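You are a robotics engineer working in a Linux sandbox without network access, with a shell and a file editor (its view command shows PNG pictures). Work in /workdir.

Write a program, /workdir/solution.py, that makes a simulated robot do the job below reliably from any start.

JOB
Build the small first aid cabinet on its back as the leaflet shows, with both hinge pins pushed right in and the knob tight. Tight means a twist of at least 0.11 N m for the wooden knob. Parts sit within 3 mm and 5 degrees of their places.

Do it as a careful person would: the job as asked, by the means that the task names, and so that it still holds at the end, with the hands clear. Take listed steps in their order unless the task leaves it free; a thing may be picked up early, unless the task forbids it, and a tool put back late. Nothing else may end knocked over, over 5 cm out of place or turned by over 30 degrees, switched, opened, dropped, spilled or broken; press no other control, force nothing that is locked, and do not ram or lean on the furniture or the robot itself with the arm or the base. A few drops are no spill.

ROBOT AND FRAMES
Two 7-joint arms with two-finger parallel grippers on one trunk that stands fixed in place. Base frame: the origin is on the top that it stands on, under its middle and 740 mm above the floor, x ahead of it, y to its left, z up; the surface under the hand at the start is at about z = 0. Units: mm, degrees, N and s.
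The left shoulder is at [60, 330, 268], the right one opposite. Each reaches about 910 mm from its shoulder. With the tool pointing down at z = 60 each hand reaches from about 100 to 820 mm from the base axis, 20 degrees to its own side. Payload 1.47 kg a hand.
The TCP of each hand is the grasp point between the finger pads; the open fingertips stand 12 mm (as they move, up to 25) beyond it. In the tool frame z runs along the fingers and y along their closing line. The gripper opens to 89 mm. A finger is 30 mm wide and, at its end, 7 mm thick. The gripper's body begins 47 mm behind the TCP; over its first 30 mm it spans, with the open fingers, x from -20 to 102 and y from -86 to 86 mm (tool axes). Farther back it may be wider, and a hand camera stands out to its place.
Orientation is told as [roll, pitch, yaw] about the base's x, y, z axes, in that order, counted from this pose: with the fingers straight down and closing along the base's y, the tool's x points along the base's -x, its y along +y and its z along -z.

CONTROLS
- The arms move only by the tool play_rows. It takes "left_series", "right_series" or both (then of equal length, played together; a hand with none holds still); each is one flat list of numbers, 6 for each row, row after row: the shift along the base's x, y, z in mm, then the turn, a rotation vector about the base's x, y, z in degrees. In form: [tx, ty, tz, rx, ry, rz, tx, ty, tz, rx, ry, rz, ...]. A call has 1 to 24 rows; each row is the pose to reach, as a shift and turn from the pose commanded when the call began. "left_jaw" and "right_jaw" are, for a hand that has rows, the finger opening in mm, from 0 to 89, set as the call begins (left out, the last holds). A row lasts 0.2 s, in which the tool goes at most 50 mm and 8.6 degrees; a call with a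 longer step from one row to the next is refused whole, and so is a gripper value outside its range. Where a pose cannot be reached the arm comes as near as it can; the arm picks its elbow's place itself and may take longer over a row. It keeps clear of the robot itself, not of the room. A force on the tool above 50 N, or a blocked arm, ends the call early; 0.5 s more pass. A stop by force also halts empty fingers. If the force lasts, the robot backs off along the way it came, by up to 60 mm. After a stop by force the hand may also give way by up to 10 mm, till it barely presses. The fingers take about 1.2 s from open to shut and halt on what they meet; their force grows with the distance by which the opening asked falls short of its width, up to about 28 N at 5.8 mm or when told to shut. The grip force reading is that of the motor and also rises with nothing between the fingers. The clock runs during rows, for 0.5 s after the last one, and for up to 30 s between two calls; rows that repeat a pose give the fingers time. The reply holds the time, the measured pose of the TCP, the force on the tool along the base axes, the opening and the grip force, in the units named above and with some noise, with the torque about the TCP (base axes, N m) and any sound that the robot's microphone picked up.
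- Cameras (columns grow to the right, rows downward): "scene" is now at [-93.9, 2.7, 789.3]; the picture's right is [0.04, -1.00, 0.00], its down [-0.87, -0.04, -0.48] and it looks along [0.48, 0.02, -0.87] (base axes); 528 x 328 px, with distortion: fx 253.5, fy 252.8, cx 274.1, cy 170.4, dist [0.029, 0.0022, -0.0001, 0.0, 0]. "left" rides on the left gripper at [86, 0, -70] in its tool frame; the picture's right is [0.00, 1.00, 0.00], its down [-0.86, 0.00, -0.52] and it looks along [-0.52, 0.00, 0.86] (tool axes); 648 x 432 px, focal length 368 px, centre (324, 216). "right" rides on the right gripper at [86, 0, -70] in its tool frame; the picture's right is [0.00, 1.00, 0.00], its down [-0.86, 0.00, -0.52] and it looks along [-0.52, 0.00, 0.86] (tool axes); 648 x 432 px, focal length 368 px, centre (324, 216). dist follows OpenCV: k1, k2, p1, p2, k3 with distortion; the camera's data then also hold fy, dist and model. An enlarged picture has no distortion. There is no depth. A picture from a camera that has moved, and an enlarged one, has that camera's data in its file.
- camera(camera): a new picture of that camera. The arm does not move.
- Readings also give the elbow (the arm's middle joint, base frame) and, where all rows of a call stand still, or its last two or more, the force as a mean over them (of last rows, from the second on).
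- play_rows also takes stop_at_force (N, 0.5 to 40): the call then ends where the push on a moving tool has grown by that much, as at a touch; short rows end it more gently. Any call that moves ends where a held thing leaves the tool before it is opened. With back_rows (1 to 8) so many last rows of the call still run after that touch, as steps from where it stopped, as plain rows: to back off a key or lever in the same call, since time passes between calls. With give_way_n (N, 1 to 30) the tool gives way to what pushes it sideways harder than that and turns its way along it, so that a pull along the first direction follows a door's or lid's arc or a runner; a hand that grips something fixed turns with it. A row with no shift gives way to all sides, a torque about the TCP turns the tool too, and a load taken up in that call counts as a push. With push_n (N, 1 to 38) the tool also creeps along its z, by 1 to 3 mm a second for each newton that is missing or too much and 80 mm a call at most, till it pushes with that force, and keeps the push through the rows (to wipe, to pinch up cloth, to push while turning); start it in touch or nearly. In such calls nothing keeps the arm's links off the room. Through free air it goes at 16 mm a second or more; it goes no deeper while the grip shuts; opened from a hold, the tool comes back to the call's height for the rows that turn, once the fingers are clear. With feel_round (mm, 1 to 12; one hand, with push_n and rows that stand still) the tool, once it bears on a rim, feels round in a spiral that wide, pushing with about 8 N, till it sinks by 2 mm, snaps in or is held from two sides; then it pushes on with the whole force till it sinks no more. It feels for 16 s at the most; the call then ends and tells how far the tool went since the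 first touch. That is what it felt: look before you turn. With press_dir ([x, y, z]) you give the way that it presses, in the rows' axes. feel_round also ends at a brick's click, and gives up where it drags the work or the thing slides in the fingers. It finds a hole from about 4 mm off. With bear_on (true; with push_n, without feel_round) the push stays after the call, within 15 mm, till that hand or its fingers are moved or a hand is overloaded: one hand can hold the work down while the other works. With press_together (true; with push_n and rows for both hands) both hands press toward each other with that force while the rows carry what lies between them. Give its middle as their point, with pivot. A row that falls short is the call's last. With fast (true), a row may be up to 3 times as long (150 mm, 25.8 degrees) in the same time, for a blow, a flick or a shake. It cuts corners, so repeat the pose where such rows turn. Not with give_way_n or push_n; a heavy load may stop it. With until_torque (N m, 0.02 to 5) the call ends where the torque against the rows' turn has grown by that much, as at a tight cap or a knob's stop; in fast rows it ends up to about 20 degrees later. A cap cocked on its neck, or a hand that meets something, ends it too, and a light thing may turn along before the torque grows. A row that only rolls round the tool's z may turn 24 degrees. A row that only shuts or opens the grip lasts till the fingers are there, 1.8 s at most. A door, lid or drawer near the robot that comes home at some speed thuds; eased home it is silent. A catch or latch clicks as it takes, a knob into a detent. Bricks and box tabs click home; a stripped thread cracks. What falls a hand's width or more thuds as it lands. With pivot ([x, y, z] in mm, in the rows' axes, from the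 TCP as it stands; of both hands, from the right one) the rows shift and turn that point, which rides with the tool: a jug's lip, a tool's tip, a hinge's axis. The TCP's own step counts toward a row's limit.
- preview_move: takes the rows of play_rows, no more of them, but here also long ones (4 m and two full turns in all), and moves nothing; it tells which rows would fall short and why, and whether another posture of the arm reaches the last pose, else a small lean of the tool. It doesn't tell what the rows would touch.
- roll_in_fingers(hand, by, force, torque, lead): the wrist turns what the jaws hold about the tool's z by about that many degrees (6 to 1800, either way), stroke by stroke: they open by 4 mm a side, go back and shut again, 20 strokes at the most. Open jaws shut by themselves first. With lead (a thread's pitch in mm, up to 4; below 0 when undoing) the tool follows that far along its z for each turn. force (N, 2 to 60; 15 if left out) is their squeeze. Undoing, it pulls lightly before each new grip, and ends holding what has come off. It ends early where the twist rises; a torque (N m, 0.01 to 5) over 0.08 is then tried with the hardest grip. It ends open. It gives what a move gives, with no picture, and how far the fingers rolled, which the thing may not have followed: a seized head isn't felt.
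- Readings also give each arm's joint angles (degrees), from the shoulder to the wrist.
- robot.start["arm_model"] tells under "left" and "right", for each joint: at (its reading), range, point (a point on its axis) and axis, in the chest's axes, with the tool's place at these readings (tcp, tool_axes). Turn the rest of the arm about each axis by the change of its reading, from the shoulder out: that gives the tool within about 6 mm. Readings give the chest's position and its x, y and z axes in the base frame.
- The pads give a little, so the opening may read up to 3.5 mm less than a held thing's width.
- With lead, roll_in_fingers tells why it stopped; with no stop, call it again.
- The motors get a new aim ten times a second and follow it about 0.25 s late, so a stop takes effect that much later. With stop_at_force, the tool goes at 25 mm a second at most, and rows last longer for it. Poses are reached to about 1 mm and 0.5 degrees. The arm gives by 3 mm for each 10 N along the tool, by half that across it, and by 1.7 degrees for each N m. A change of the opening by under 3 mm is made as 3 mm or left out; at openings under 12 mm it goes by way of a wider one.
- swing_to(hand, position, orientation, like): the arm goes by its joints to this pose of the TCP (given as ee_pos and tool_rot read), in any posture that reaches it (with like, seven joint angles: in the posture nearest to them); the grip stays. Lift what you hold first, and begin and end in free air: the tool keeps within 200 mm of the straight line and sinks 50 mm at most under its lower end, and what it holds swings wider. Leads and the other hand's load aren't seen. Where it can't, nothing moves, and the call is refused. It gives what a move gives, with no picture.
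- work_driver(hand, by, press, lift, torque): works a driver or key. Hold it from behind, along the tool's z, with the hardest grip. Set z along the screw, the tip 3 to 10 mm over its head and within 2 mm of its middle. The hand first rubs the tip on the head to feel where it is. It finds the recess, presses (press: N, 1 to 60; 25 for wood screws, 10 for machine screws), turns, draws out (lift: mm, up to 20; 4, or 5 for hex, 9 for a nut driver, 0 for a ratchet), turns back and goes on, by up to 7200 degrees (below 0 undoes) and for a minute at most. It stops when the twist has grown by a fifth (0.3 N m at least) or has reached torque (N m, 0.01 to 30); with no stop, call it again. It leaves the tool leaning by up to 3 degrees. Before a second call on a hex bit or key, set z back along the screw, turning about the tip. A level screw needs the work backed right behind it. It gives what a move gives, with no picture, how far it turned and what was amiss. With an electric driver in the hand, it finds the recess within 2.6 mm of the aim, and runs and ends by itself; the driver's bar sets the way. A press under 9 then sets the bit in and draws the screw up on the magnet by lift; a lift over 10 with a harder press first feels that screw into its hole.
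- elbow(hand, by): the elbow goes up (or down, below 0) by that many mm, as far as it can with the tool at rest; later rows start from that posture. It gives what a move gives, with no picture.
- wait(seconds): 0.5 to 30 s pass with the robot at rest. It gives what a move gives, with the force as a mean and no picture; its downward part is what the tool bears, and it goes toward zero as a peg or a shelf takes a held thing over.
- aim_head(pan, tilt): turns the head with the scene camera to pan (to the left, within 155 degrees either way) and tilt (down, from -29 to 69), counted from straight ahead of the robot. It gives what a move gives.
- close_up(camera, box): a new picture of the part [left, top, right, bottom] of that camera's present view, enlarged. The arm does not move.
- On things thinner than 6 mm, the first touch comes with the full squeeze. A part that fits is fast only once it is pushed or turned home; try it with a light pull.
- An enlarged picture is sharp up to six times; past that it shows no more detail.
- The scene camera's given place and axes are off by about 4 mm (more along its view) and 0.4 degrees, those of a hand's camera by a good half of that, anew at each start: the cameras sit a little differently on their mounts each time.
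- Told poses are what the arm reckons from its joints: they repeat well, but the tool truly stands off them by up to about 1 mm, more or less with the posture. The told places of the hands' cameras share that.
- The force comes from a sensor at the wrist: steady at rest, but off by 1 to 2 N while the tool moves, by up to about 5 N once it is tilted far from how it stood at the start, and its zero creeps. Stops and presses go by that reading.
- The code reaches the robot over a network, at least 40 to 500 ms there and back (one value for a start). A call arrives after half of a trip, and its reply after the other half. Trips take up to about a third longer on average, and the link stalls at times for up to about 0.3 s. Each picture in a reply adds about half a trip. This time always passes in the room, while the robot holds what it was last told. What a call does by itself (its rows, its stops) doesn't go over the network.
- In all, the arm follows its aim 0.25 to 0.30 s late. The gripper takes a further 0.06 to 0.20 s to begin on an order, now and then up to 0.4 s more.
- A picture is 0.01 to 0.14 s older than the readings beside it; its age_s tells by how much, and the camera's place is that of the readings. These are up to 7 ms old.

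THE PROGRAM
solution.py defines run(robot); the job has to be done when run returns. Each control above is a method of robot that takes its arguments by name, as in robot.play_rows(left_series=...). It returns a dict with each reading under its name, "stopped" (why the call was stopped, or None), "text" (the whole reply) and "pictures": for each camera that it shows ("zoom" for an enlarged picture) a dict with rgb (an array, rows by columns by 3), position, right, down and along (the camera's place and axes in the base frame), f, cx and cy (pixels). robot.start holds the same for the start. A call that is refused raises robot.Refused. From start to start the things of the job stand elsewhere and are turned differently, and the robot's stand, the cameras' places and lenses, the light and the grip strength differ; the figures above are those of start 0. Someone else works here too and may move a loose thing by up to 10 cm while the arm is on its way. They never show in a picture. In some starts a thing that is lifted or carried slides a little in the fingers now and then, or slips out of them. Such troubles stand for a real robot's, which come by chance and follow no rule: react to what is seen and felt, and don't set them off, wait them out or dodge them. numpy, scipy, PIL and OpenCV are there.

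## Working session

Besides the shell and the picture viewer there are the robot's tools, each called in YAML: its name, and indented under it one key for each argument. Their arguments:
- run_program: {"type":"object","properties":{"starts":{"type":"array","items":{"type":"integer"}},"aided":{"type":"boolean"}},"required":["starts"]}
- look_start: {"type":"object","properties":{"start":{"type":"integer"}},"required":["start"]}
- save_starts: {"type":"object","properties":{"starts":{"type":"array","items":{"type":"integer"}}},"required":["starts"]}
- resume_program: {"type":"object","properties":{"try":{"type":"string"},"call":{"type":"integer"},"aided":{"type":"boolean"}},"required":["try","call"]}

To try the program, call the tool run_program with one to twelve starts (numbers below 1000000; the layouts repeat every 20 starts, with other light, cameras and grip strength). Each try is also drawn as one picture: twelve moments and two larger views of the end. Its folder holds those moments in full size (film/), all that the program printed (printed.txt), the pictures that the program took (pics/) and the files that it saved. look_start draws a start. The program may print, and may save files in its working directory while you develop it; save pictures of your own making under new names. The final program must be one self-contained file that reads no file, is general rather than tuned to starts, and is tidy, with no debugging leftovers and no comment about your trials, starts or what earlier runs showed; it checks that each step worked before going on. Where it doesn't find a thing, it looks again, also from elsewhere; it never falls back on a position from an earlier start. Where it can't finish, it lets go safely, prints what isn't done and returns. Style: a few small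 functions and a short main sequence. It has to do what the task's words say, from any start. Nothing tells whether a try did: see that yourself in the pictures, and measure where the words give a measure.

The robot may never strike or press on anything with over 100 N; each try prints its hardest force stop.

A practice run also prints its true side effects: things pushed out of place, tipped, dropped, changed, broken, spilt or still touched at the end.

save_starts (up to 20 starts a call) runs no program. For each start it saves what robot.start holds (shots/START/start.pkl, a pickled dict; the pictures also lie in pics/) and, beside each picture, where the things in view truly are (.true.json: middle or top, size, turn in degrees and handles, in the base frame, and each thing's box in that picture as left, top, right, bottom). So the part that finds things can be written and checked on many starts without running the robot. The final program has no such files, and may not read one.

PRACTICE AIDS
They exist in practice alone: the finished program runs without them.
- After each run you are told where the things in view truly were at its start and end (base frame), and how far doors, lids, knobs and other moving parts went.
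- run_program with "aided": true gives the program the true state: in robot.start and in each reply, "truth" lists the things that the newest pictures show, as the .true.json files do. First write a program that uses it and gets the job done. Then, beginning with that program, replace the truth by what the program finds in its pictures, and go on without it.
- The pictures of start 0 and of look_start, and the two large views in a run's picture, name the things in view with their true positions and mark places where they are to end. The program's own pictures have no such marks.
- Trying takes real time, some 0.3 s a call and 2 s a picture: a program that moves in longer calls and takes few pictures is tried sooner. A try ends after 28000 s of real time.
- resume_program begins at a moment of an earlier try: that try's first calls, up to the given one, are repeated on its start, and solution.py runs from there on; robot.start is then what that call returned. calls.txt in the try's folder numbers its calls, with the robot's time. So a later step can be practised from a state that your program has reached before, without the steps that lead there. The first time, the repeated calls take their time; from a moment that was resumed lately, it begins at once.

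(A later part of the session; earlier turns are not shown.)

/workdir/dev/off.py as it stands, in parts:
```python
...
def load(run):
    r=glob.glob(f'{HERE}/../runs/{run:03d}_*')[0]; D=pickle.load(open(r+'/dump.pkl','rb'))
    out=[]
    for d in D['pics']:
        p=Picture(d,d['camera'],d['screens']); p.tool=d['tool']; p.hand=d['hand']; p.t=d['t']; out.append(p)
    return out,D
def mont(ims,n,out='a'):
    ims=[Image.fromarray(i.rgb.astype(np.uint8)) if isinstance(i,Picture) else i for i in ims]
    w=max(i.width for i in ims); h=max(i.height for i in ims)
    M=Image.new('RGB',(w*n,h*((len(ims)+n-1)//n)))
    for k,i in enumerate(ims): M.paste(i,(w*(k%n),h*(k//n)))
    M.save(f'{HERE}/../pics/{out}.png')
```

run_program:
  starts: [0]
  aided: true

```text
start 0: the program ran to its end; ended at 387 s after 271 calls; force stops 0; side effects: none; picture: runs/011_start0/film.png
truly, at the start (base frame, mm): cabinet back panel middle [387.0, 39.0, 6.0], turned -91.0 degrees; hinge side middle [363.0, 278.0, 47.0], turned -169.0 degrees; plain side middle [372.0, 228.0, 41.0], turned -169.0 degrees; end board middle [331.0, 444.0, 46.0], turned -79.0 degrees; grooved shelf middle [348.0, 358.0, 42.0], turned -79.0 degrees; end board middle [339.0, 401.0, 46.0], turned -79.0 degrees; grooved shelf middle [356.0, 314.0, 42.0], turned -79.0 degrees; divider middle [341.0, -396.0, 30.0], turned 6.0 degrees; guard rail middle [178.0, 117.0, 6.0], turned -2.0 degrees; guard rail middle [135.0, -24.0, 6.0], turned -3.0 degrees; guard rail middle [265.0, 73.0, 6.0], turned -1.0 degrees; glazed cabinet door middle [360.0, -238.0, 30.0], turned 180.0 degrees; hinge pin middle [202.0, -409.0, 13.0], turned -84.0 degrees; hinge pin middle [247.0, -405.0,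 13.0], turned -84.0 degrees; wooden knob middle [587.0, -291.0, 15.0], turned -122.0 degrees; board stand middle [352.0, 336.0, 15.0], turned -79.0 degrees
truly, at the end (base frame, mm): cabinet back panel middle [388.0, 40.0, 6.0], turned -91.0 degrees; hinge side middle [298.0, 42.0, 46.0], turned -91.0 degrees; plain side middle [471.0, 38.0, 40.0], turned 89.0 degrees; end board middle [391.0, 166.0, 45.0], turned -91.0 degrees; grooved shelf middle [387.0, -2.0, 41.0], turned 89.0 degrees; end board middle [385.0, -86.0, 45.0], turned -91.0 degrees; grooved shelf middle [389.0, 82.0, 41.0], turned -91.0 degrees; divider middle [341.0, -396.0, 30.0], turned 6.0 degrees; guard rail middle [178.0, 117.0, 6.0], turned -2.0 degrees; guard rail middle [135.0, -24.0, 6.0], turned -3.0 degrees; guard rail middle [265.0, 73.0, 6.0], turned -1.0 degrees; glazed cabinet door middle [360.0, -238.0, 30.0], turned 180.0 degrees; hinge pin middle [202.0, -409.0, 13.0], turned -84.0 degrees; hinge pin middle [247.0, -405.0, 13.0], turned -84.0 degrees; wooden knob middle [587.0, -291.0, 15.0], turned -122.0 degrees; pin block middle [287.0, -401.0, 8.0], turned -84.0 degrees
 0.07 0.01]
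   peck [0.26 0.8 ] [ 0.04  0.89 -4.42 -0.03 -0.35  0.09] in   [ 0.3 -0.3 -0.8] [ 0.08  0.06 -0.01]
   peck [0.03 1.7 ] [-0.26  1.19  0.18 -0.03 -0.35  0.09] STOP [ 0.2 -0.1 -0.7] [ 0.05  0.05 -0.02]
   peck [0.17 0.2 ] [-0.24  0.39 -3.81 -0.03 -0.35  0.09] in   [ 0.2 -0.2 -0.8] [ 0.06  0.04 -0.02]
   peck [0.37 0.21] [-0.04  0.29 -3.91  0.07 -0.35  0.09] in   [ 0.  -0.7 -0.5] [0.06 0.02 0.02]
seat 317.8 [389.1  81.6  71.7   0.   -0.1 178.5] F [-1.9  1.   6.2] M [0.1  0.03 0.07] 11.9 27.2  []
[-0.02  0.66  0.39 -0.03 -0.05  0.09]
cab after 25 [388.19  39.98  11.89  -0.09  -0.07 -91.61] 0.9537037037037037
   placed [ 0.59 -0.03 -0.11  0.   -0.01 -0.02] 0.9541284403669725
PART [ 347.62  357.91   70.88   -0.      0.03 -169.37] 1.0
shut 334.9 [347.8 357.8  73.1  -0.1  -0.3  10.8] F [ 0.1 -0.3  0.1] M [ 0.06  0.01 -0.01] 11.9 28.3  []
rel [ -0.17   0.15  -2.22  -0.1   -0.27 179.83]
cab 28 [388.26  40.06  12.22  -0.09  -0.08 -91.48] 0.9606625258799172
   side [ 0.05 -0.17 -0.01  0.    0.    0.05] 0.9185185185185185
   side [-0.01 -0.13  0.01  0.   -0.   -0.  ] 0.9852941176470589
   peck [-0.72 -0.27] [-0.4  -0.65 -4.   -0.02 -0.17  0.28] in   [ 0.1 -0.2 -0.7] [ 0.07  0.02 -0.02]
   peck [-0.42 -0.36] [-0.52 -0.15 -4.2   0.08 -0.17  0.28] in   [ 0.1 -0.2 -0.8] [0.05 0.03 0.  ]
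   peck [-0.32 -0.56] [-0.12 -0.44 -4.1   0.08  0.03  0.18] in   [ 0.1 -0.1 -1. ] [ 0.04  0.01 -0.02]
   peck [-0.14 -0.05] [-0.22 -0.24 -4.2   0.08  0.03  0.18] in   [ 0.1 -0.2 -0.8] [ 0.06  0.02 -0.01]
   peck [ 0.78 -0.83] [ 0.9  -0.62 -1.5   0.08 -0.27  0.18] STOP [-0.1  0.2  0.1] [ 0.06  0.   -0.01]
   peck [ 0.91 -1.62] [ 0.32 -1.83 -0.6   0.08 -0.17  0.28] STOP [ 0.2 -0.2  0.1] [0.07 0.06 0.04]
   peck [ 1.01 -1.52] [ 1.41 -1.21 -1.    0.08 -0.27  0.28] STOP [-0.5 -0.2 -0.1] [ 0.11 -0.06 -0.01]
   peck [ 1.41 -1.31] [ 1.01 -1.02 -1.2   0.08 -0.27  0.18] STOP [-0.4  0.  -0.1] [ 0.07  0.   -0.03]
   peck [ 0.87 -0.02] [ 0.79 -0.32 -4.1   0.08 -0.27  0.28] in   [-0.2 -0.1 -0.7] [ 0.03 -0.01 -0.02]
   peck [ 0.5  -1.14] [ 1.21 -1.11 -1.1   0.08 -0.27  0.28] STOP [-0.4  0.3  0.2] [ 0.08 -0.01 -0.03]
   peck [0.77 0.17] [ 0.49 -0.02 -4.6   0.08 -0.27  0.28] in   [ 0.3 -0.2 -0.8] [ 0.05  0.03 -0.01]
seat 380.1 [387.9  -2.7  72.    0.   -0.1 178.8] F [-2.1  1.2  5.3] M [ 0.16  0.15 -0.03] 11.9 28.1  []
[ 0.81 -0.83 -0.5   0.08 -0.27  0.28]
cab after 29 [388.08  39.91  11.99  -0.09   0.04 -91.45] 0.9326923076923077
   placed [ 0.32 -0.37 -0.15 -0.    0.01  0.16] 0.963302752293578
```

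```bash
cd /workdir; cat runs/011_start0/printed.txt
```

```text
cal left [ 0.63 -0.06 -2.33  0.07  0.05  0.02] [387.51  38.49  12.04   0.    -0.01 -91.57] [-86.23   0.93  72.31 148.9   -0.06  89.9 ]
PART [ 364.38  271.11   78.91   -0.     -0.02 -169.52] 1.0
shut 32.2 [ 364.7  271.2   80.9    0.    -0.1 -169.5] F [-0.2 -0.2  0. ] M [ 0.   -0.02  0.  ] 11.9 28.4  []
rel [ 0.33  0.03 -1.99 -0.    0.08 -0.02]
cab 8 [387.98  38.04  12.06   0.    -0.01 -91.7 ] 1.0
   peck [-0.13 -0.42] [-0.53 -0.54 -4.24 -0.1  -0.02  0.1 ] in   [ 0.  -0.2 -1.3] [0.04 0.04 0.02]
   peck [ 0.06 -0.02] [-0.34 -0.33 -4.24 -0.1  -0.02  0.1 ] in   [-0.1  0.  -1.3] [0.02 0.05 0.01]
   peck [ 0.16 -0.21] [-0.33 -0.53 -4.24 -0.1  -0.02  0.  ] in   [-0.1 -0.2 -1.3] [0.03 0.02 0.01]
   peck [-0.04 -0.22] [-0.14 -0.32 -4.54 -0.1  -0.02  0.  ] in   [-0.1  0.1 -1.1] [ 0.01 -0.02  0.  ]
   peck [ 0.07 -0.32] [-0.43 -0.53 -4.44 -0.1  -0.02  0.  ] in   [-0.1 -0.2 -1. ] [0.04 0.   0.  ]
   peck [0.55 0.1 ] [-0.14 -0.32 -1.84 -0.1  -0.02  0.  ] STOP [-0.4  0.3 -1.4] [-0.02 -0.01  0.03]
   peck [-0.04 -0.12] [-0.13 -0.52 -3.44 -0.1  -0.02  0.  ] in   [ 0.1 -0.2 -1.3] [0.04 0.02 0.  ]
   peck [0.64 0.7 ] [ 0.44  0.39 -1.04 -0.1  -0.12  0.1 ] STOP [-0.2  0.1  0.1] [0.05 0.05 0.05]
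   peck [-0.82 -0.84] [-0.93 -0.75 -4.54 -0.1  -0.02  0.  ] in   [ 0.2  0.  -1.3] [0.01 0.02 0.01]
   peck [-0.53 -0.54] [-0.73 -0.64 -4.04 -0.1  -0.02  0.  ] in   [-0.1  0.1 -1.2] [ 0.   -0.01 -0.01]
   peck [-1.43 -0.36] [-1.54 -0.47 -1.54 -0.1  -0.02  0.  ] STOP [-0.2 -0.2 -1.2] [ 0.06  0.01 -0.01]
   peck [-0.13 -0.42] [-0.84 -0.44 -2.14 -0.1  -0.02  0.  ] STOP [-0.1  0.  -1.2] [ 0.01 -0.01  0.01]
   peck [-0.35  0.07] [-0.74 -0.34 -1.94 -0.1  -0.02  0.  ] STOP [ 0.   0.1 -1.4] [0.01 0.01 0.  ]
   peck [0.04 0.58] [-0.35  0.17 -1.34 -0.1  -0.12  0.  ] STOP [-0.5  0.1  0.1] [ 0.   -0.02  0.01]
w: [-91.0, -353.1, 522.9]
left joints allow a turn about the tool's z of: [310.0, -30.0]
the left tool went since the first touch: [-0.5, 0.8, -9.7]
chest position: [0.0, -0.0, 268.0]
chest axes: [[1.0, 0.0, 0.0], [0.0, 1.0, 0.0], [0.0, 0.0, 1.0]]
head pan, tilt: [2.3, 61.0]
stopped in row 2 (left hand): it sank and bears again, or is held from two sides; the commanded pose is now the measured one
[-0.94 -0.37 -0.04 -0.6  -0.02 -0.1 ]
seat 85.3 [304.7  41.6  80.   -0.2  -0.2 -91.7] F [-1.5  0.1  2.7] M [-0.01  0.04 -0.02] 11.9 27.9  []
[-0.74 -0.35 -0.04 -0.2  -0.12  0.  ]
cab after 9 [387.73  38.77  12.5    0.04  -0.05 -91.81] 0.9328859060402684
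   placed [ 0.03  0.02 -0.05  0.   -0.04 -0.02] 0.8888888888888888
PART [ 372.26  227.76   78.99    0.     -0.02 -169.5 ] 1.0
shut 99.0 [ 372.5  228.8   81.3    0.    -0.1 -169.5] F [ 0.1 -0.2  0. ] M [-0.05 -0.02  0.  ] 11.9 27.8  []
rel [ 0.42  0.98 -2.31  0.    0.08 -0.  ]
cab 12 [388.01  38.77  12.48   0.03  -0.05 -91.72] 0.65
   peck [0.68 0.02] [ 0.09 -0.19  2.57 -0.27 -0.27 -0.08] STOP [-0.3 -0.4  0.2] [ 0.13 -0.02  0.01]
   peck [ 0.28 -0.09] [-0.01 -0.3   2.87 -0.27 -0.07 -0.08] STOP [ 0.1 -0.5 -1.3] [0.07 0.   0.01]
   peck [ 0.19 -0.09] [-0.01 -0.1   2.47 -0.27 -0.27 -0.08] STOP [-0.4 -0.4  0.3] [ 0.14 -0.04 -0.01]
   peck [1.18 0.14] [ 0.78  0.03  2.87 -0.27 -0.07 -0.08] STOP [-0.1  0.  -1.2] [0.   0.   0.01]
   peck [0.76 0.83] [ 0.85  1.13  1.77 -0.27 -0.07 -0.08] STOP [ 0.   0.  -1.1] [0.01 0.01 0.  ]
   peck [ 0.69 -0.18] [ 0.59 -0.18  2.37 -0.27 -0.17 -0.18] STOP [-0.5 -0.3  0.3] [ 0.09 -0.03 -0.01]
   peck [ 0.68 -0.08] [ 0.39 -0.29  2.47 -0.27 -0.17 -0.18] STOP [-0.2 -0.1  0.2] [ 0.01  0.01 -0.02]
   peck [ 0.49 -0.28] [ 0.19 -0.39  2.47 -0.27 -0.07 -0.18] STOP [-0.5  0.   0.2] [ 0.01 -0.01 -0.02]
   peck [ 0.29 -0.39] [-0.11 -0.3   2.67 -0.27 -0.07 -0.18] STOP [-0.4 -0.5  0.1] [ 0.09 -0.02 -0.03]
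   peck [-0.02 -0.2 ] [-0.31 -0.31  2.67 -0.27 -0.07 -0.18] STOP [-0.1  0.1  0. ] [ 0.    0.01 -0.04]
   peck [ 0.78 -0.07] [ 0.49 -0.28  2.47 -0.27 -0.07 -0.18] STOP [ 0.2 -0.2  0. ] [ 0.03  0.06 -0.02]
   peck [ 0.58 -0.18] [ 0.09 -0.49  2.67 -0.27 -0.07 -0.18] STOP [-0.1 -0.1  0. ] [ 0.03  0.03 -0.04]
   peck [ 0.29 -0.39] [-0.11 -0.5   2.67 -0.27 -0.07 -0.18] STOP [-0.4  0.1  0.1] [ 0.02 -0.02 -0.03]
   peck [0.96 0.73] [ 0.45  1.02  1.07 -0.17 -0.17 -0.08] STOP [-0.6 -0.1 -0.3] [0.05 0.08 0.05]
: [-91.0, -353.1, 522.9]
left joints allow a turn about the tool's z of: [110.0, -270.0]
the left tool went since the first touch: [-1.2, 1.2, -9.3]
chest position: [0.0, -0.0, 268.0]
chest axes: [[1.0, 0.0, 0.0], [0.0, 1.0, 0.0], [0.0, 0.0, 1.0]]
head pan, tilt: [2.3, 61.0]
stopped in row 2 (left hand): it sank and bears again, or is held from two sides; the commanded pose is now the measured one
[ 1.15  0.73  2.97 -0.77  0.43  0.52]
seat 143.3 [470.8  36.9  83.6  -0.3   0.4  88.8] F [-0.4  0.2  0.6] M [-0.07  0.06 -0.07] 11.9 28.1 stopped in row 2 (left hand): the force on the tool changed  []
[ 0.96  0.14  2.77 -0.27  0.43  0.52]
cab after 13 [387.73  38.99  12.29   0.01  -0.05 -91.48] 0.8321167883211679
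   placed [ 0.06 -0.01 -0.14 -0.   -0.    0.01] 0.9942528735632183
PART [ 339.91  401.2    78.8    -0.     -0.01 -169.52] 0.9741379310344828
shut 158.0 [ 339.7  401.6   80.7    0.     0.3 -169.3] F [-0.3 -0.3  0.1] M [ 0.01 -0.04  0.  ] 11.9 28.0  []
rel [-0.13  0.44 -1.9  -0.   -0.31 -0.22]
cab 16 [388.52  39.14  12.39  -0.03  -0.04 -91.45] 0.9565217391304348
   side [-0.05  0.    0.   -0.    0.    0.02] 0.9351851851851852
   side [-0.03 -0.04 -0.01 -0.   -0.    0.01] 0.9642857142857143
   peck [ 0.35 -0.61] [ 0.75 -0.51 -4.17 -0.14  0.22  0.06] in   [-0.1 -0.2 -0.7] [ 0.05 -0.01  0.01]
   peck [-0.16 -0.23] [ 0.24 -0.42 -4.17 -0.14  0.22  0.06] in   [ 0.   0.1 -0.8] [0.   0.04 0.  ]
   peck [-0.26 -0.13] [ 0.15 -0.73 -3.67 -0.14  0.22  0.06] in   [-0.1 -0.3 -1. ] [0.06 0.02 0.01]
   peck [ 0.05 -0.72] [ 0.25 -0.62 -3.97 -0.14  0.22  0.06] in   [ 0.   0.  -0.8] [0.02 0.03 0.  ]
   peck [-0.87  0.16] [-0.97  0.25 -1.37 -0.14  0.32  0.06] STOP [-0.2  0.   0.2] [ 0.03 -0.04 -0.02]
   peck [0.74 0.1 ] [ 0.84 -0.11 -4.07 -0.14  0.22  0.06] in   [ 0.1 -0.2 -0.8] [ 0.04  0.03 -0.01]
   peck [-0.46 -0.13] [ 0.14 -0.33 -4.17 -0.14  0.22  0.06] in   [-0.1 -0.1 -0.7] [0.02 0.01 0.  ]
   peck [0.82 0.6 ] [ 0.63  0.39 -1.57 -0.14  0.02 -0.04] STOP [0.1 0.3 0. ] [ 0.07  0.01 -0.02]
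   peck [0.74 0.09] [ 0.73  0.29 -4.37 -0.14  0.02 -0.04] in   [ 0.3 -0.2 -0.5] [0.04 0.05 0.  ]
   peck [-0.33 -1.13] [ 0.16 -0.73 -4.27 -0.14  0.02 -0.04] in   [-0.1 -0.3 -0.8] [0.03 0.02 0.01]
   peck [-0.17  0.37] [ 0.15 -0.33 -3.77 -0.14  0.02 -0.04] in   [-0.2 -0.2 -0.6] [ 0.04 -0.03  0.  ]
seat 200.8 [385.4 -86.6  79.8  -0.1   0.3 178.5] F [-0.2  0.1  2.7] M [ 0.07  0.01 -0.04] 11.9 27.6  []
[-0.18 -0.18 -0.57 -0.14  0.02 -0.04]
cab after 17 [388.68  39.68  12.37  -0.06  -0.06 -91.59] 0.9551020408163265
   placed [-0.   -0.04 -0.3   0.    0.01 -0.02] 0.9827586206896551
PART [ 331.73  444.46   78.84    0.     -0.02 -169.56] 0.9741379310344828
shut 216.4 [ 331.6  445.1   80.5   -0.1    0.  -169.6] F [ 0.1 -0.5  0.1] M [0.05 0.02 0.  ] 11.9 27.7  []
rel [-0.01  0.65 -1.66  0.1  -0.02  0.04]
cab 20 [387.96  39.9   12.28  -0.04  -0.03 -91.57] 0.9337016574585635
   side [-0.14 -0.   -0.01  0.    0.    0.09] 0.9557522123893806
   side [-0.07 -0.06  0.01  0.   -0.    0.07] 0.896551724137931
   peck [-0.63  0.  ] [-0.84  0.49 -4.07 -0.23  0.22 -0.03] in   [ 0.  -0.2 -0.4] [0.04 0.02 0.  ]
   peck [-0.83  0.1 ] [ 0.06  0.22 -4.27 -0.23  0.22 -0.03] in   [ 0.  -0.1 -0.8] [0.03 0.01 0.01]
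   peck [-0.43  0.21] [-0.63 -0.1  -4.17 -0.23  0.22 -0.03] in   [-0.3 -0.1 -0.5] [ 0.03 -0.02  0.  ]
   peck [-0.33  0.21] [-0.24  0.21 -4.17 -0.23  0.22 -0.03] in   [-0.1 -0.2 -0.6] [0.05 0.02 0.  ]
   peck [-1.13  0.09] [-1.85  0.37 -1.27 -0.13  0.62 -0.03] STOP [-0.2  0.   0.1] [ 0.02 -0.03 -0.01]
   peck [-0.64  0.3 ] [-0.54  0.7  -4.17 -0.13  0.02 -0.03] in   [ 0.2  0.  -0.8] [0.05 0.07 0.01]
   peck [-1.31 -0.61] [-2.23 -0.04 -1.07 -0.13  0.42  0.07] STOP [-0.2 -0.1 -0.2] [ 0.04 -0.04 -0.01]
   peck [-1.22 -0.31] [-2.35  0.16 -1.77 -0.13  0.92  0.07] STOP [-0.1 -0.2  0.3] [ 0.04 -0.03  0.  ]
   peck [1.17 0.36] [ 0.76  0.54 -3.17 -0.03 -0.08  0.07] in   [ 0.4 -0.3 -0.8] [0.06 0.05 0.  ]
   peck [0.18 0.23] [ 0.27  0.33 -4.17 -0.03 -0.08  0.07] in   [-0.1 -0.1 -0.8] [0.05 0.   0.  ]
   peck [0.75 1.05] [ 0.76  0.84 -1.47 -0.13 -0.08  0.07] STOP [ 0.1  0.5 -0.4] [ 0.09  0.04 -0.06]
   peck [ 0.09 -0.27] [ 0.69 -0.36 -3.57  0.07 -0.08  0.07] in   [ 0.3 -0.8 -0.9] [-0.03  0.04 -0.01]
seat 262.5 [391.9 165.5  79.6  -0.1  -0.2 178.5] F [0.6 0.3 1.8] M [ 0.08  0.03 -0.01] 11.9 28.2  []
[-0.47  0.37 -0.27 -0.13 -0.18  0.07]
cab after 21 [387.98  39.86  12.15  -0.04  -0.06 -91.59] 0.9588477366255144
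   placed [-0.12  0.   -0.29  0.    0.01 -0.03] 0.9568965517241379
PART [ 356.14  314.63   70.92    0.     -0.01 -169.62] 1.0
shut 274.8 [ 356.   314.6   72.6   -0.1    0.  -169.4] F [ 0.1 -0.4 -0.1] M [ 0.07  0.01 -0.02] 11.9 28.0  []
rel [-0.14 -0.   -1.68  0.1  -0.01 -0.22]
cab 24 [388.01  40.24  11.66  -0.06  -0.03 -91.59] 0.9552238805970149
   side [-0.07 -0.22  0.01  0.    0.    0.1 ] 0.9104477611940298
   side [ 0.06 -0.1   0.03  0.   -0.    0.03] 0.978494623655914
   peck [0.18 0.  ] [ 0.06  0.29 -4.21 -0.03 -0.35  0.09] in   [ 0.  -0.3 -0.7] [ 0.08  0.01 -0.01]
   peck [0.07 0.4 ] [ 0.05  0.59 -4.42 -0.03 -0.35  0.09] in   [ 0.1 -0.2 -0.4] [ 0.05  0.01 -0.01]
   peck [0.46 0.61] [-0.04  0.49 -4.31 -0.03 -0.35  0.09] in   [ 0.2 -0.1 -0.5] [0.05 0.01 0.  ]
   peck [0.47 0.31] [ 0.26  0.2  -3.92 -0.03 -0.35  0.09] in   [ 0.1 -0.1 -0.8] [ 0.03  0.   -0.01]
   peck [0.36 0.61] [ 0.15  0.7  -4.22 -0.03 -0.35  0.09] in   [-0.1  0.  -0.9] [ 0.04 -0.01 -0.01]
   peck [ 0.49 -0.59] [ 0.06  0.29 -4.21 -0.03 -0.35  0.09] in   [ 0.2 -0.1 -0.9] [ 0.04  0.02 -0.01]
   peck [0.67 0.31] [ 0.77  0.12 -4.12  0.07 -0.35  0.09] in   [ 0.4 -0.5 -0.5] [0.02 0.07 0.01]
   peck [0.26 0.8 ] [ 0.04  0.89 -4.42 -0.03 -0.35  0.09] in   [ 0.3 -0.3 -0.8] [ 0.08  0.06 -0.01]
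   peck [0.03 1.7 ] [-0.26  1.19  0.18 -0.03 -0.35  0.09] STOP [ 0.2 -0.1 -0.7] [ 0.05  0.05 -0.02]
   peck [0.17 0.2 ] [-0.24  0.39 -3.81 -0.03 -0.35  0.09] in   [ 0.2 -0.2 -0.8] [ 0.06  0.04 -0.02]
   peck [0.37 0.21] [-0.04  0.29 -3.91  0.07 -0.35  0.09] in   [ 0.  -0.7 -0.5] [0.06 0.02 0.02]
seat 317.8 [389.1  81.6  71.7   0.   -0.1 178.5] F [-1.9  1.   6.2] M [0.1  0.03 0.07] 11.9 27.2  []
[-0.02  0.66  0.39 -0.03 -0.05  0.09]
cab after 25 [388.19  39.98  11.89  -0.09  -0.07 -91.61] 0.9537037037037037
   placed [ 0.59 -0.03 -0.11  0.   -0.01 -0.02] 0.9541284403669725
PART [ 347.62  357.91   70.88   -0.      0.03 -169.37] 1.0
shut 334.9 [347.8 357.8  73.1  -0.1  -0.3  10.8] F [ 0.1 -0.3  0.1] M [ 0.06  0.01 -0.01] 11.9 28.3  []
rel [ -0.17   0.15  -2.22  -0.1   -0.27 179.83]
cab 28 [388.26  40.06  12.22  -0.09  -0.08 -91.48] 0.9606625258799172
   side [ 0.05 -0.17 -0.01  0.    0.    0.05] 0.9185185185185185
   side [-0.01 -0.13  0.01  0.   -0.   -0.  ] 0.9852941176470589
   peck [-0.72 -0.27] [-0.4  -0.65 -4.   -0.02 -0.17  0.28] in   [ 0.1 -0.2 -0.7] [ 0.07  0.02 -0.02]
   peck [-0.42 -0.36] [-0.52 -0.15 -4.2   0.08 -0.17  0.28] in   [ 0.1 -0.2 -0.8] [0.05 0.03 0.  ]
   peck [-0.32 -0.56] [-0.12 -0.44 -4.1   0.08  0.03  0.18] in   [ 0.1 -0.1 -1. ] [ 0.04  0.01 -0.02]
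   peck [-0.14 -0.05] [-0.22 -0.24 -4.2   0.08  0.03  0.18] in   [ 0.1 -0.2 -0.8] [ 0.06  0.02 -0.01]
   peck [ 0.78 -0.83] [ 0.9  -0.62 -1.5   0.08 -0.27  0.18] STOP [-0.1  0.2  0.1] [ 0.06  0.   -0.01]
   peck [ 0.91 -1.62] [ 0.32 -1.83 -0.6   0.08 -0.17  0.28] STOP [ 0.2 -0.2  0.1] [0.07 0.06 0.04]
   peck [ 1.01 -1.52] [ 1.41 -1.21 -1.    0.08 -0.27  0.28] STOP [-0.5 -0.2 -0.1] [ 0.11 -0.06 -0.01]
   peck [ 1.41 -1.31] [ 1.01 -1.02 -1.2   0.08 -0.27  0.18] STOP [-0.4  0.  -0.1] [ 0.07  0.   -0.03]
   peck [ 0.87 -0.02] [ 0.79 -0.32 -4.1   0.08 -0.27  0.28] in   [-0.2 -0.1 -0.7] [ 0.03 -0.01 -0.02]
   peck [ 0.5  -1.14] [ 1.21 -1.11 -1.1   0.08 -0.27  0.28] STOP [-0.4  0.3  0.2] [ 0.08 -0.01 -0.03]
   peck [0.77 0.17] [ 0.49 -0.02 -4.6   0.08 -0.27  0.28] in   [ 0.3 -0.2 -0.8] [ 0.05  0.03 -0.01]
seat 380.1 [387.9  -2.7  72.    0.   -0.1 178.8] F [-2.1  1.2  5.3] M [ 0.16  0.15 -0.03] 11.9 28.1  []
[ 0.81 -0.83 -0.5   0.08 -0.27  0.28]
cab after 29 [388.08  39.91  11.99  -0.09   0.04 -91.45] 0.9326923076923077
   placed [ 0.32 -0.37 -0.15 -0.    0.01  0.16] 0.963302752293578
```

```bash
cd /workdir/dev; python3 -c "
from off import *
P,D=load(11); print(len(P))
mont([P[i] for i in (11,12,15,16,28,30)],2,'a')
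"
```

```text
31
```

View /workdir/pics/a.png

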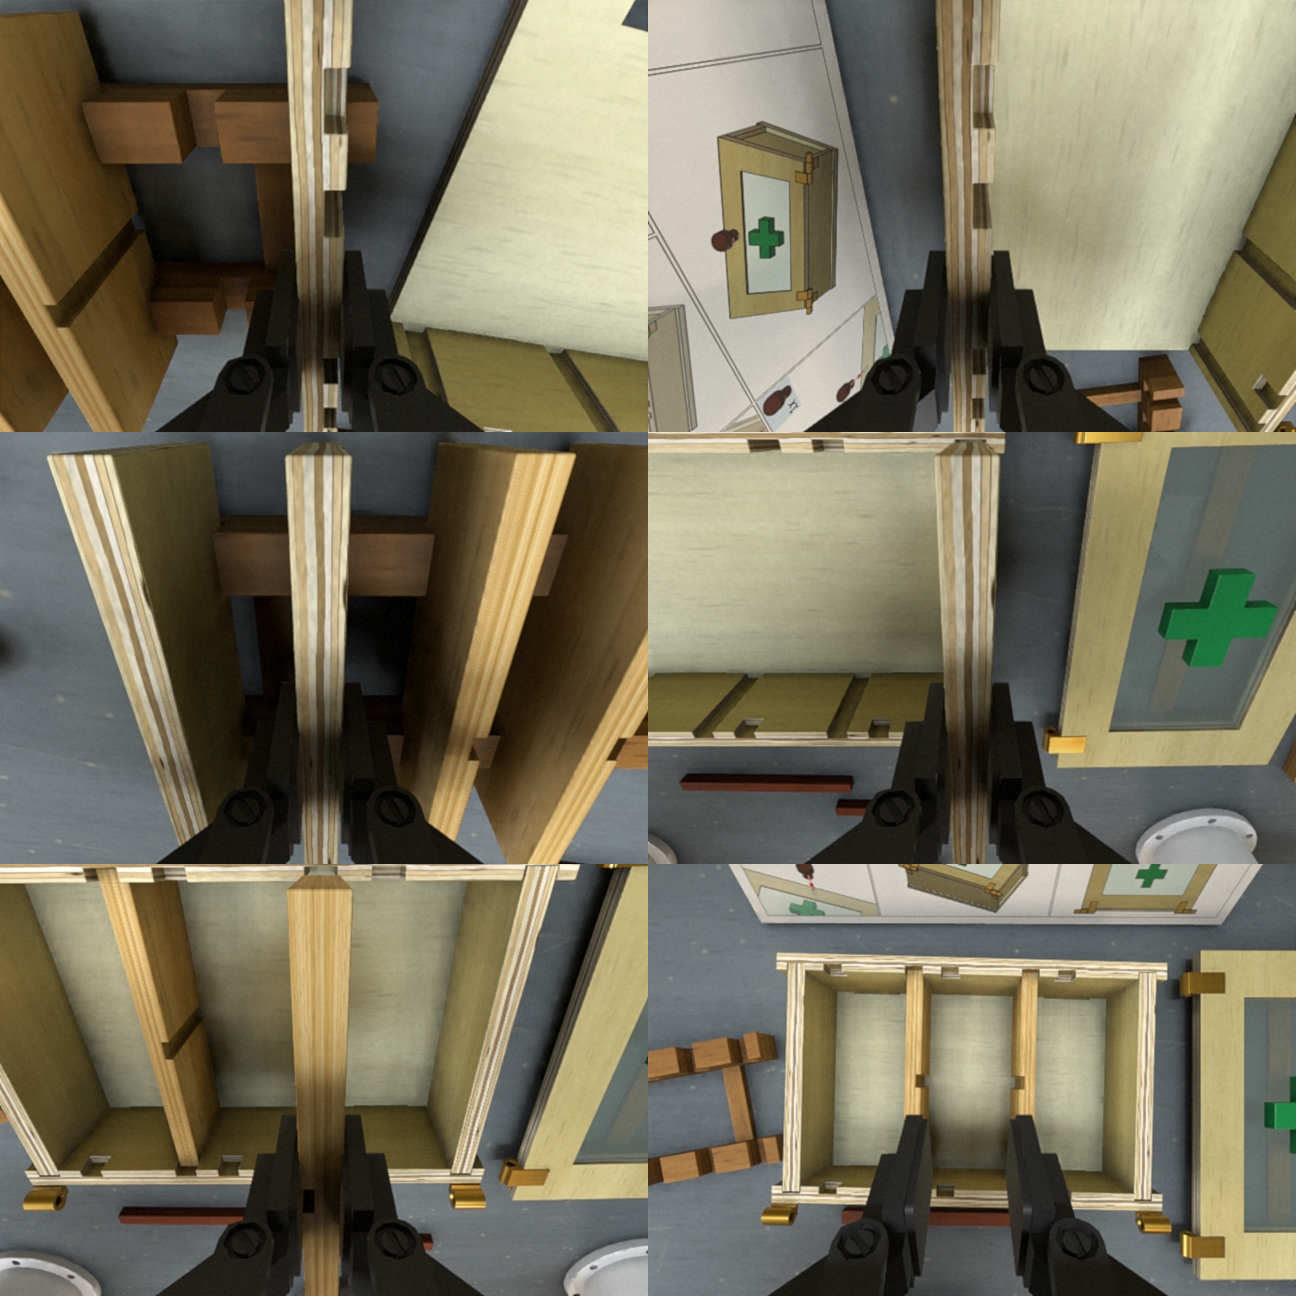

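```bash
cd /workdir; ls; ls dev; ls runs; cat dev/mk.sh; cat dev/p0_head.py dev/p1_shapes.py
```

```text
dev
pics
runs
shots
solution.py
start0
tab.py
Ml.pkl
Mr.pkl
c1.py
c2.py
c3.py
devtools.py
geo.py
lib0.py
m1.py
mk.sh
mont.py
off.py
p0_head.py
p1_shapes.py
p2_vision.py
p3_hands.py
t1.py
t2.py
002_start1
003_start0
004_start0
005_start0
006_start0
007_start0
008_start0
009_start0
010_start0
011_start0
#!/bin/bash
# mk.sh [extra files]: builds solution.py
cd /workdir/dev; cat p[0-9]_*.py "$@" > ../solution.py; python3 -m py_compile ../solution.py && rm -rf ../__pycache__
"""Builds the first aid cabinet of the leaflet, lying on its back.

Every part is found by fitting its outline to pictures of the hand cameras. A pose is a 4 x 4
matrix in mm. A part's origin is the middle of its top face, with x along its length and z up.
"""
import itertools

import cv2
import numpy as np
from scipy.spatial.transform import Rotation


class Trouble(Exception):
    """A step did not work."""


# ---------------------------------------------------------------- poses

def pose(x=0.0, y=0.0, z=0.0, yaw=0.0, pitch=0.0, roll=0.0):
    T = np.eye(4)
    T[:3, :3] = Rotation.from_euler("xyz", [roll, pitch, yaw], degrees=True).as_matrix()
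    T[:3, 3] = x, y, z
    return T


def nudge(step):
    """The pose for a shift and a rotation vector in degrees."""
    T = pose(*step[:3])
    T[:3, :3] = Rotation.from_rotvec(step[3:], degrees=True).as_matrix()
    return T


def as_step(T):
    return np.r_[T[:3, 3], Rotation.from_matrix(T[:3, :3]).as_rotvec(degrees=True)]


def inv(T):
    return np.linalg.inv(T)


def apply(T, points):
    return np.asarray(points, float) @ T[:3, :3].T + T[:3, 3]


def yaw_of(T):
    return np.degrees(np.arctan2(T[1, 0], T[0, 0]))


def wrap(angle):
    return (angle + 180) % 360 - 180


def unit(v):
    return v / np.maximum(np.linalg.norm(v, axis=-1, keepdims=True), 1e-9)


# ---------------------------------------------------------------- shapes of the parts

# Weights of red, green and blue under which a material is brighter than what is around it.
PALE, RED, GREEN, BRASS = (0.5, 0.5, 0), (1.5, -1.5, 0), (-1, 1, 0), (0.7, 0, -0.7)


def edge(a, b, out, tint, gap=4.0):
    """Rows of [point, tangent, outward direction, tint] along a straight edge."""
    a, b = np.array(a, float), np.array(b, float)
    count = max(2, round(np.linalg.norm(b - a) / gap))
    points = a + (b - a) * ((np.arange(count) + 1) / (count + 1))[:, None]
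    return np.c_[points, np.tile(np.r_[unit(b - a), out, tint], (count, 1))]


def outline(corners, z=0.0, tint=PALE, gap=4.0):
    """The rim of a level face, anticlockwise round the material."""
    corners = np.c_[corners, np.full(len(corners), z)]
    return np.vstack([edge(a, b, np.cross(unit(b - a), (0, 0, 1)), tint, gap)
                      for a, b in zip(corners, np.roll(corners, -1, 0))])


def rectangle(length, width, x=0.0, y=0.0):
    return [(x + i * length / 2, y + j * width / 2) for i, j in ((-1, -1), (1, -1), (1, 1), (-1, 1))]


def block(length, width, top, foot, x=0.0, y=0.0):
    return [(x - length / 2, y - width / 2, foot), (x + length / 2, y + width / 2, top)]


class Shape:
    """What shows of a part (fixed edges, and contours that depend on the eye) and what it hides."""

    def __init__(self, edges, blocks, contour=None):
        self.edges = np.vstack(edges) if edges else np.zeros((0, 12))
        self.blocks, self.contour = np.array(blocks, float), contour

    def seen_from(self, eye):
        return self.edges if self.contour is None else np.vstack([self.edges, *self.contour(eye)])


def board(length, thick, height, cuts=(), cut_width=13, cut_depth=5, extra=()):
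    """A board on edge, with grooves or notches at the given places in its +y face."""
    corners = rectangle(length, thick)
    for x in sorted(cuts, reverse=True):
        a, b, c, d = rectangle(cut_width, cut_depth, x, (thick - cut_depth) / 2)
        corners[-1:-1] = c, b, a, d
    return Shape([outline(corners, gap=3)], [block(length, thick, 0, -height), *extra])


END_X, SHELF_X, RAIL_X, SIDE_Y = (-126, 126), (-42, 42), (-100, -16, 68), 83
GROOVES = END_X + SHELF_X
MORTISES = [rectangle(41, 13, x, y)[::-1] for x in (-85, 85) for y in (-SIDE_Y, SIDE_Y)]

PANEL = Shape([outline(c) for c in [rectangle(280, 190), *MORTISES]], [block(280, 190, 0, -12)])
HINGE_SIDE = board(280, 12, 66, GROOVES + RAIL_X, extra=[block(18, 14, 12, -18, x, -13) for x in (-131, 131)])
PLAIN_SIDE = board(280, 12, 66, GROOVES + tuple(-x for x in RAIL_X))
END_BOARD = board(163, 12, 66)
SHELF = board(163, 12, 58, [0], 10, 4)
DIVIDER = board(79, 9, 50)


def joined(parts):
    """One shape from (shape, pose) pairs that stand square to each other."""
    edges, blocks = [], []
    for shape, T in parts:
        rows = shape.edges
        edges.append(np.c_[apply(T, rows[:, :3]), rows[:, 3:6] @ T[:3, :3].T, rows[:, 6:9] @ T[:3, :3].T, rows[:, 9:]])
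        blocks.extend(np.sort(apply(T, shape.blocks), axis=1))
    return Shape(edges, blocks)
```

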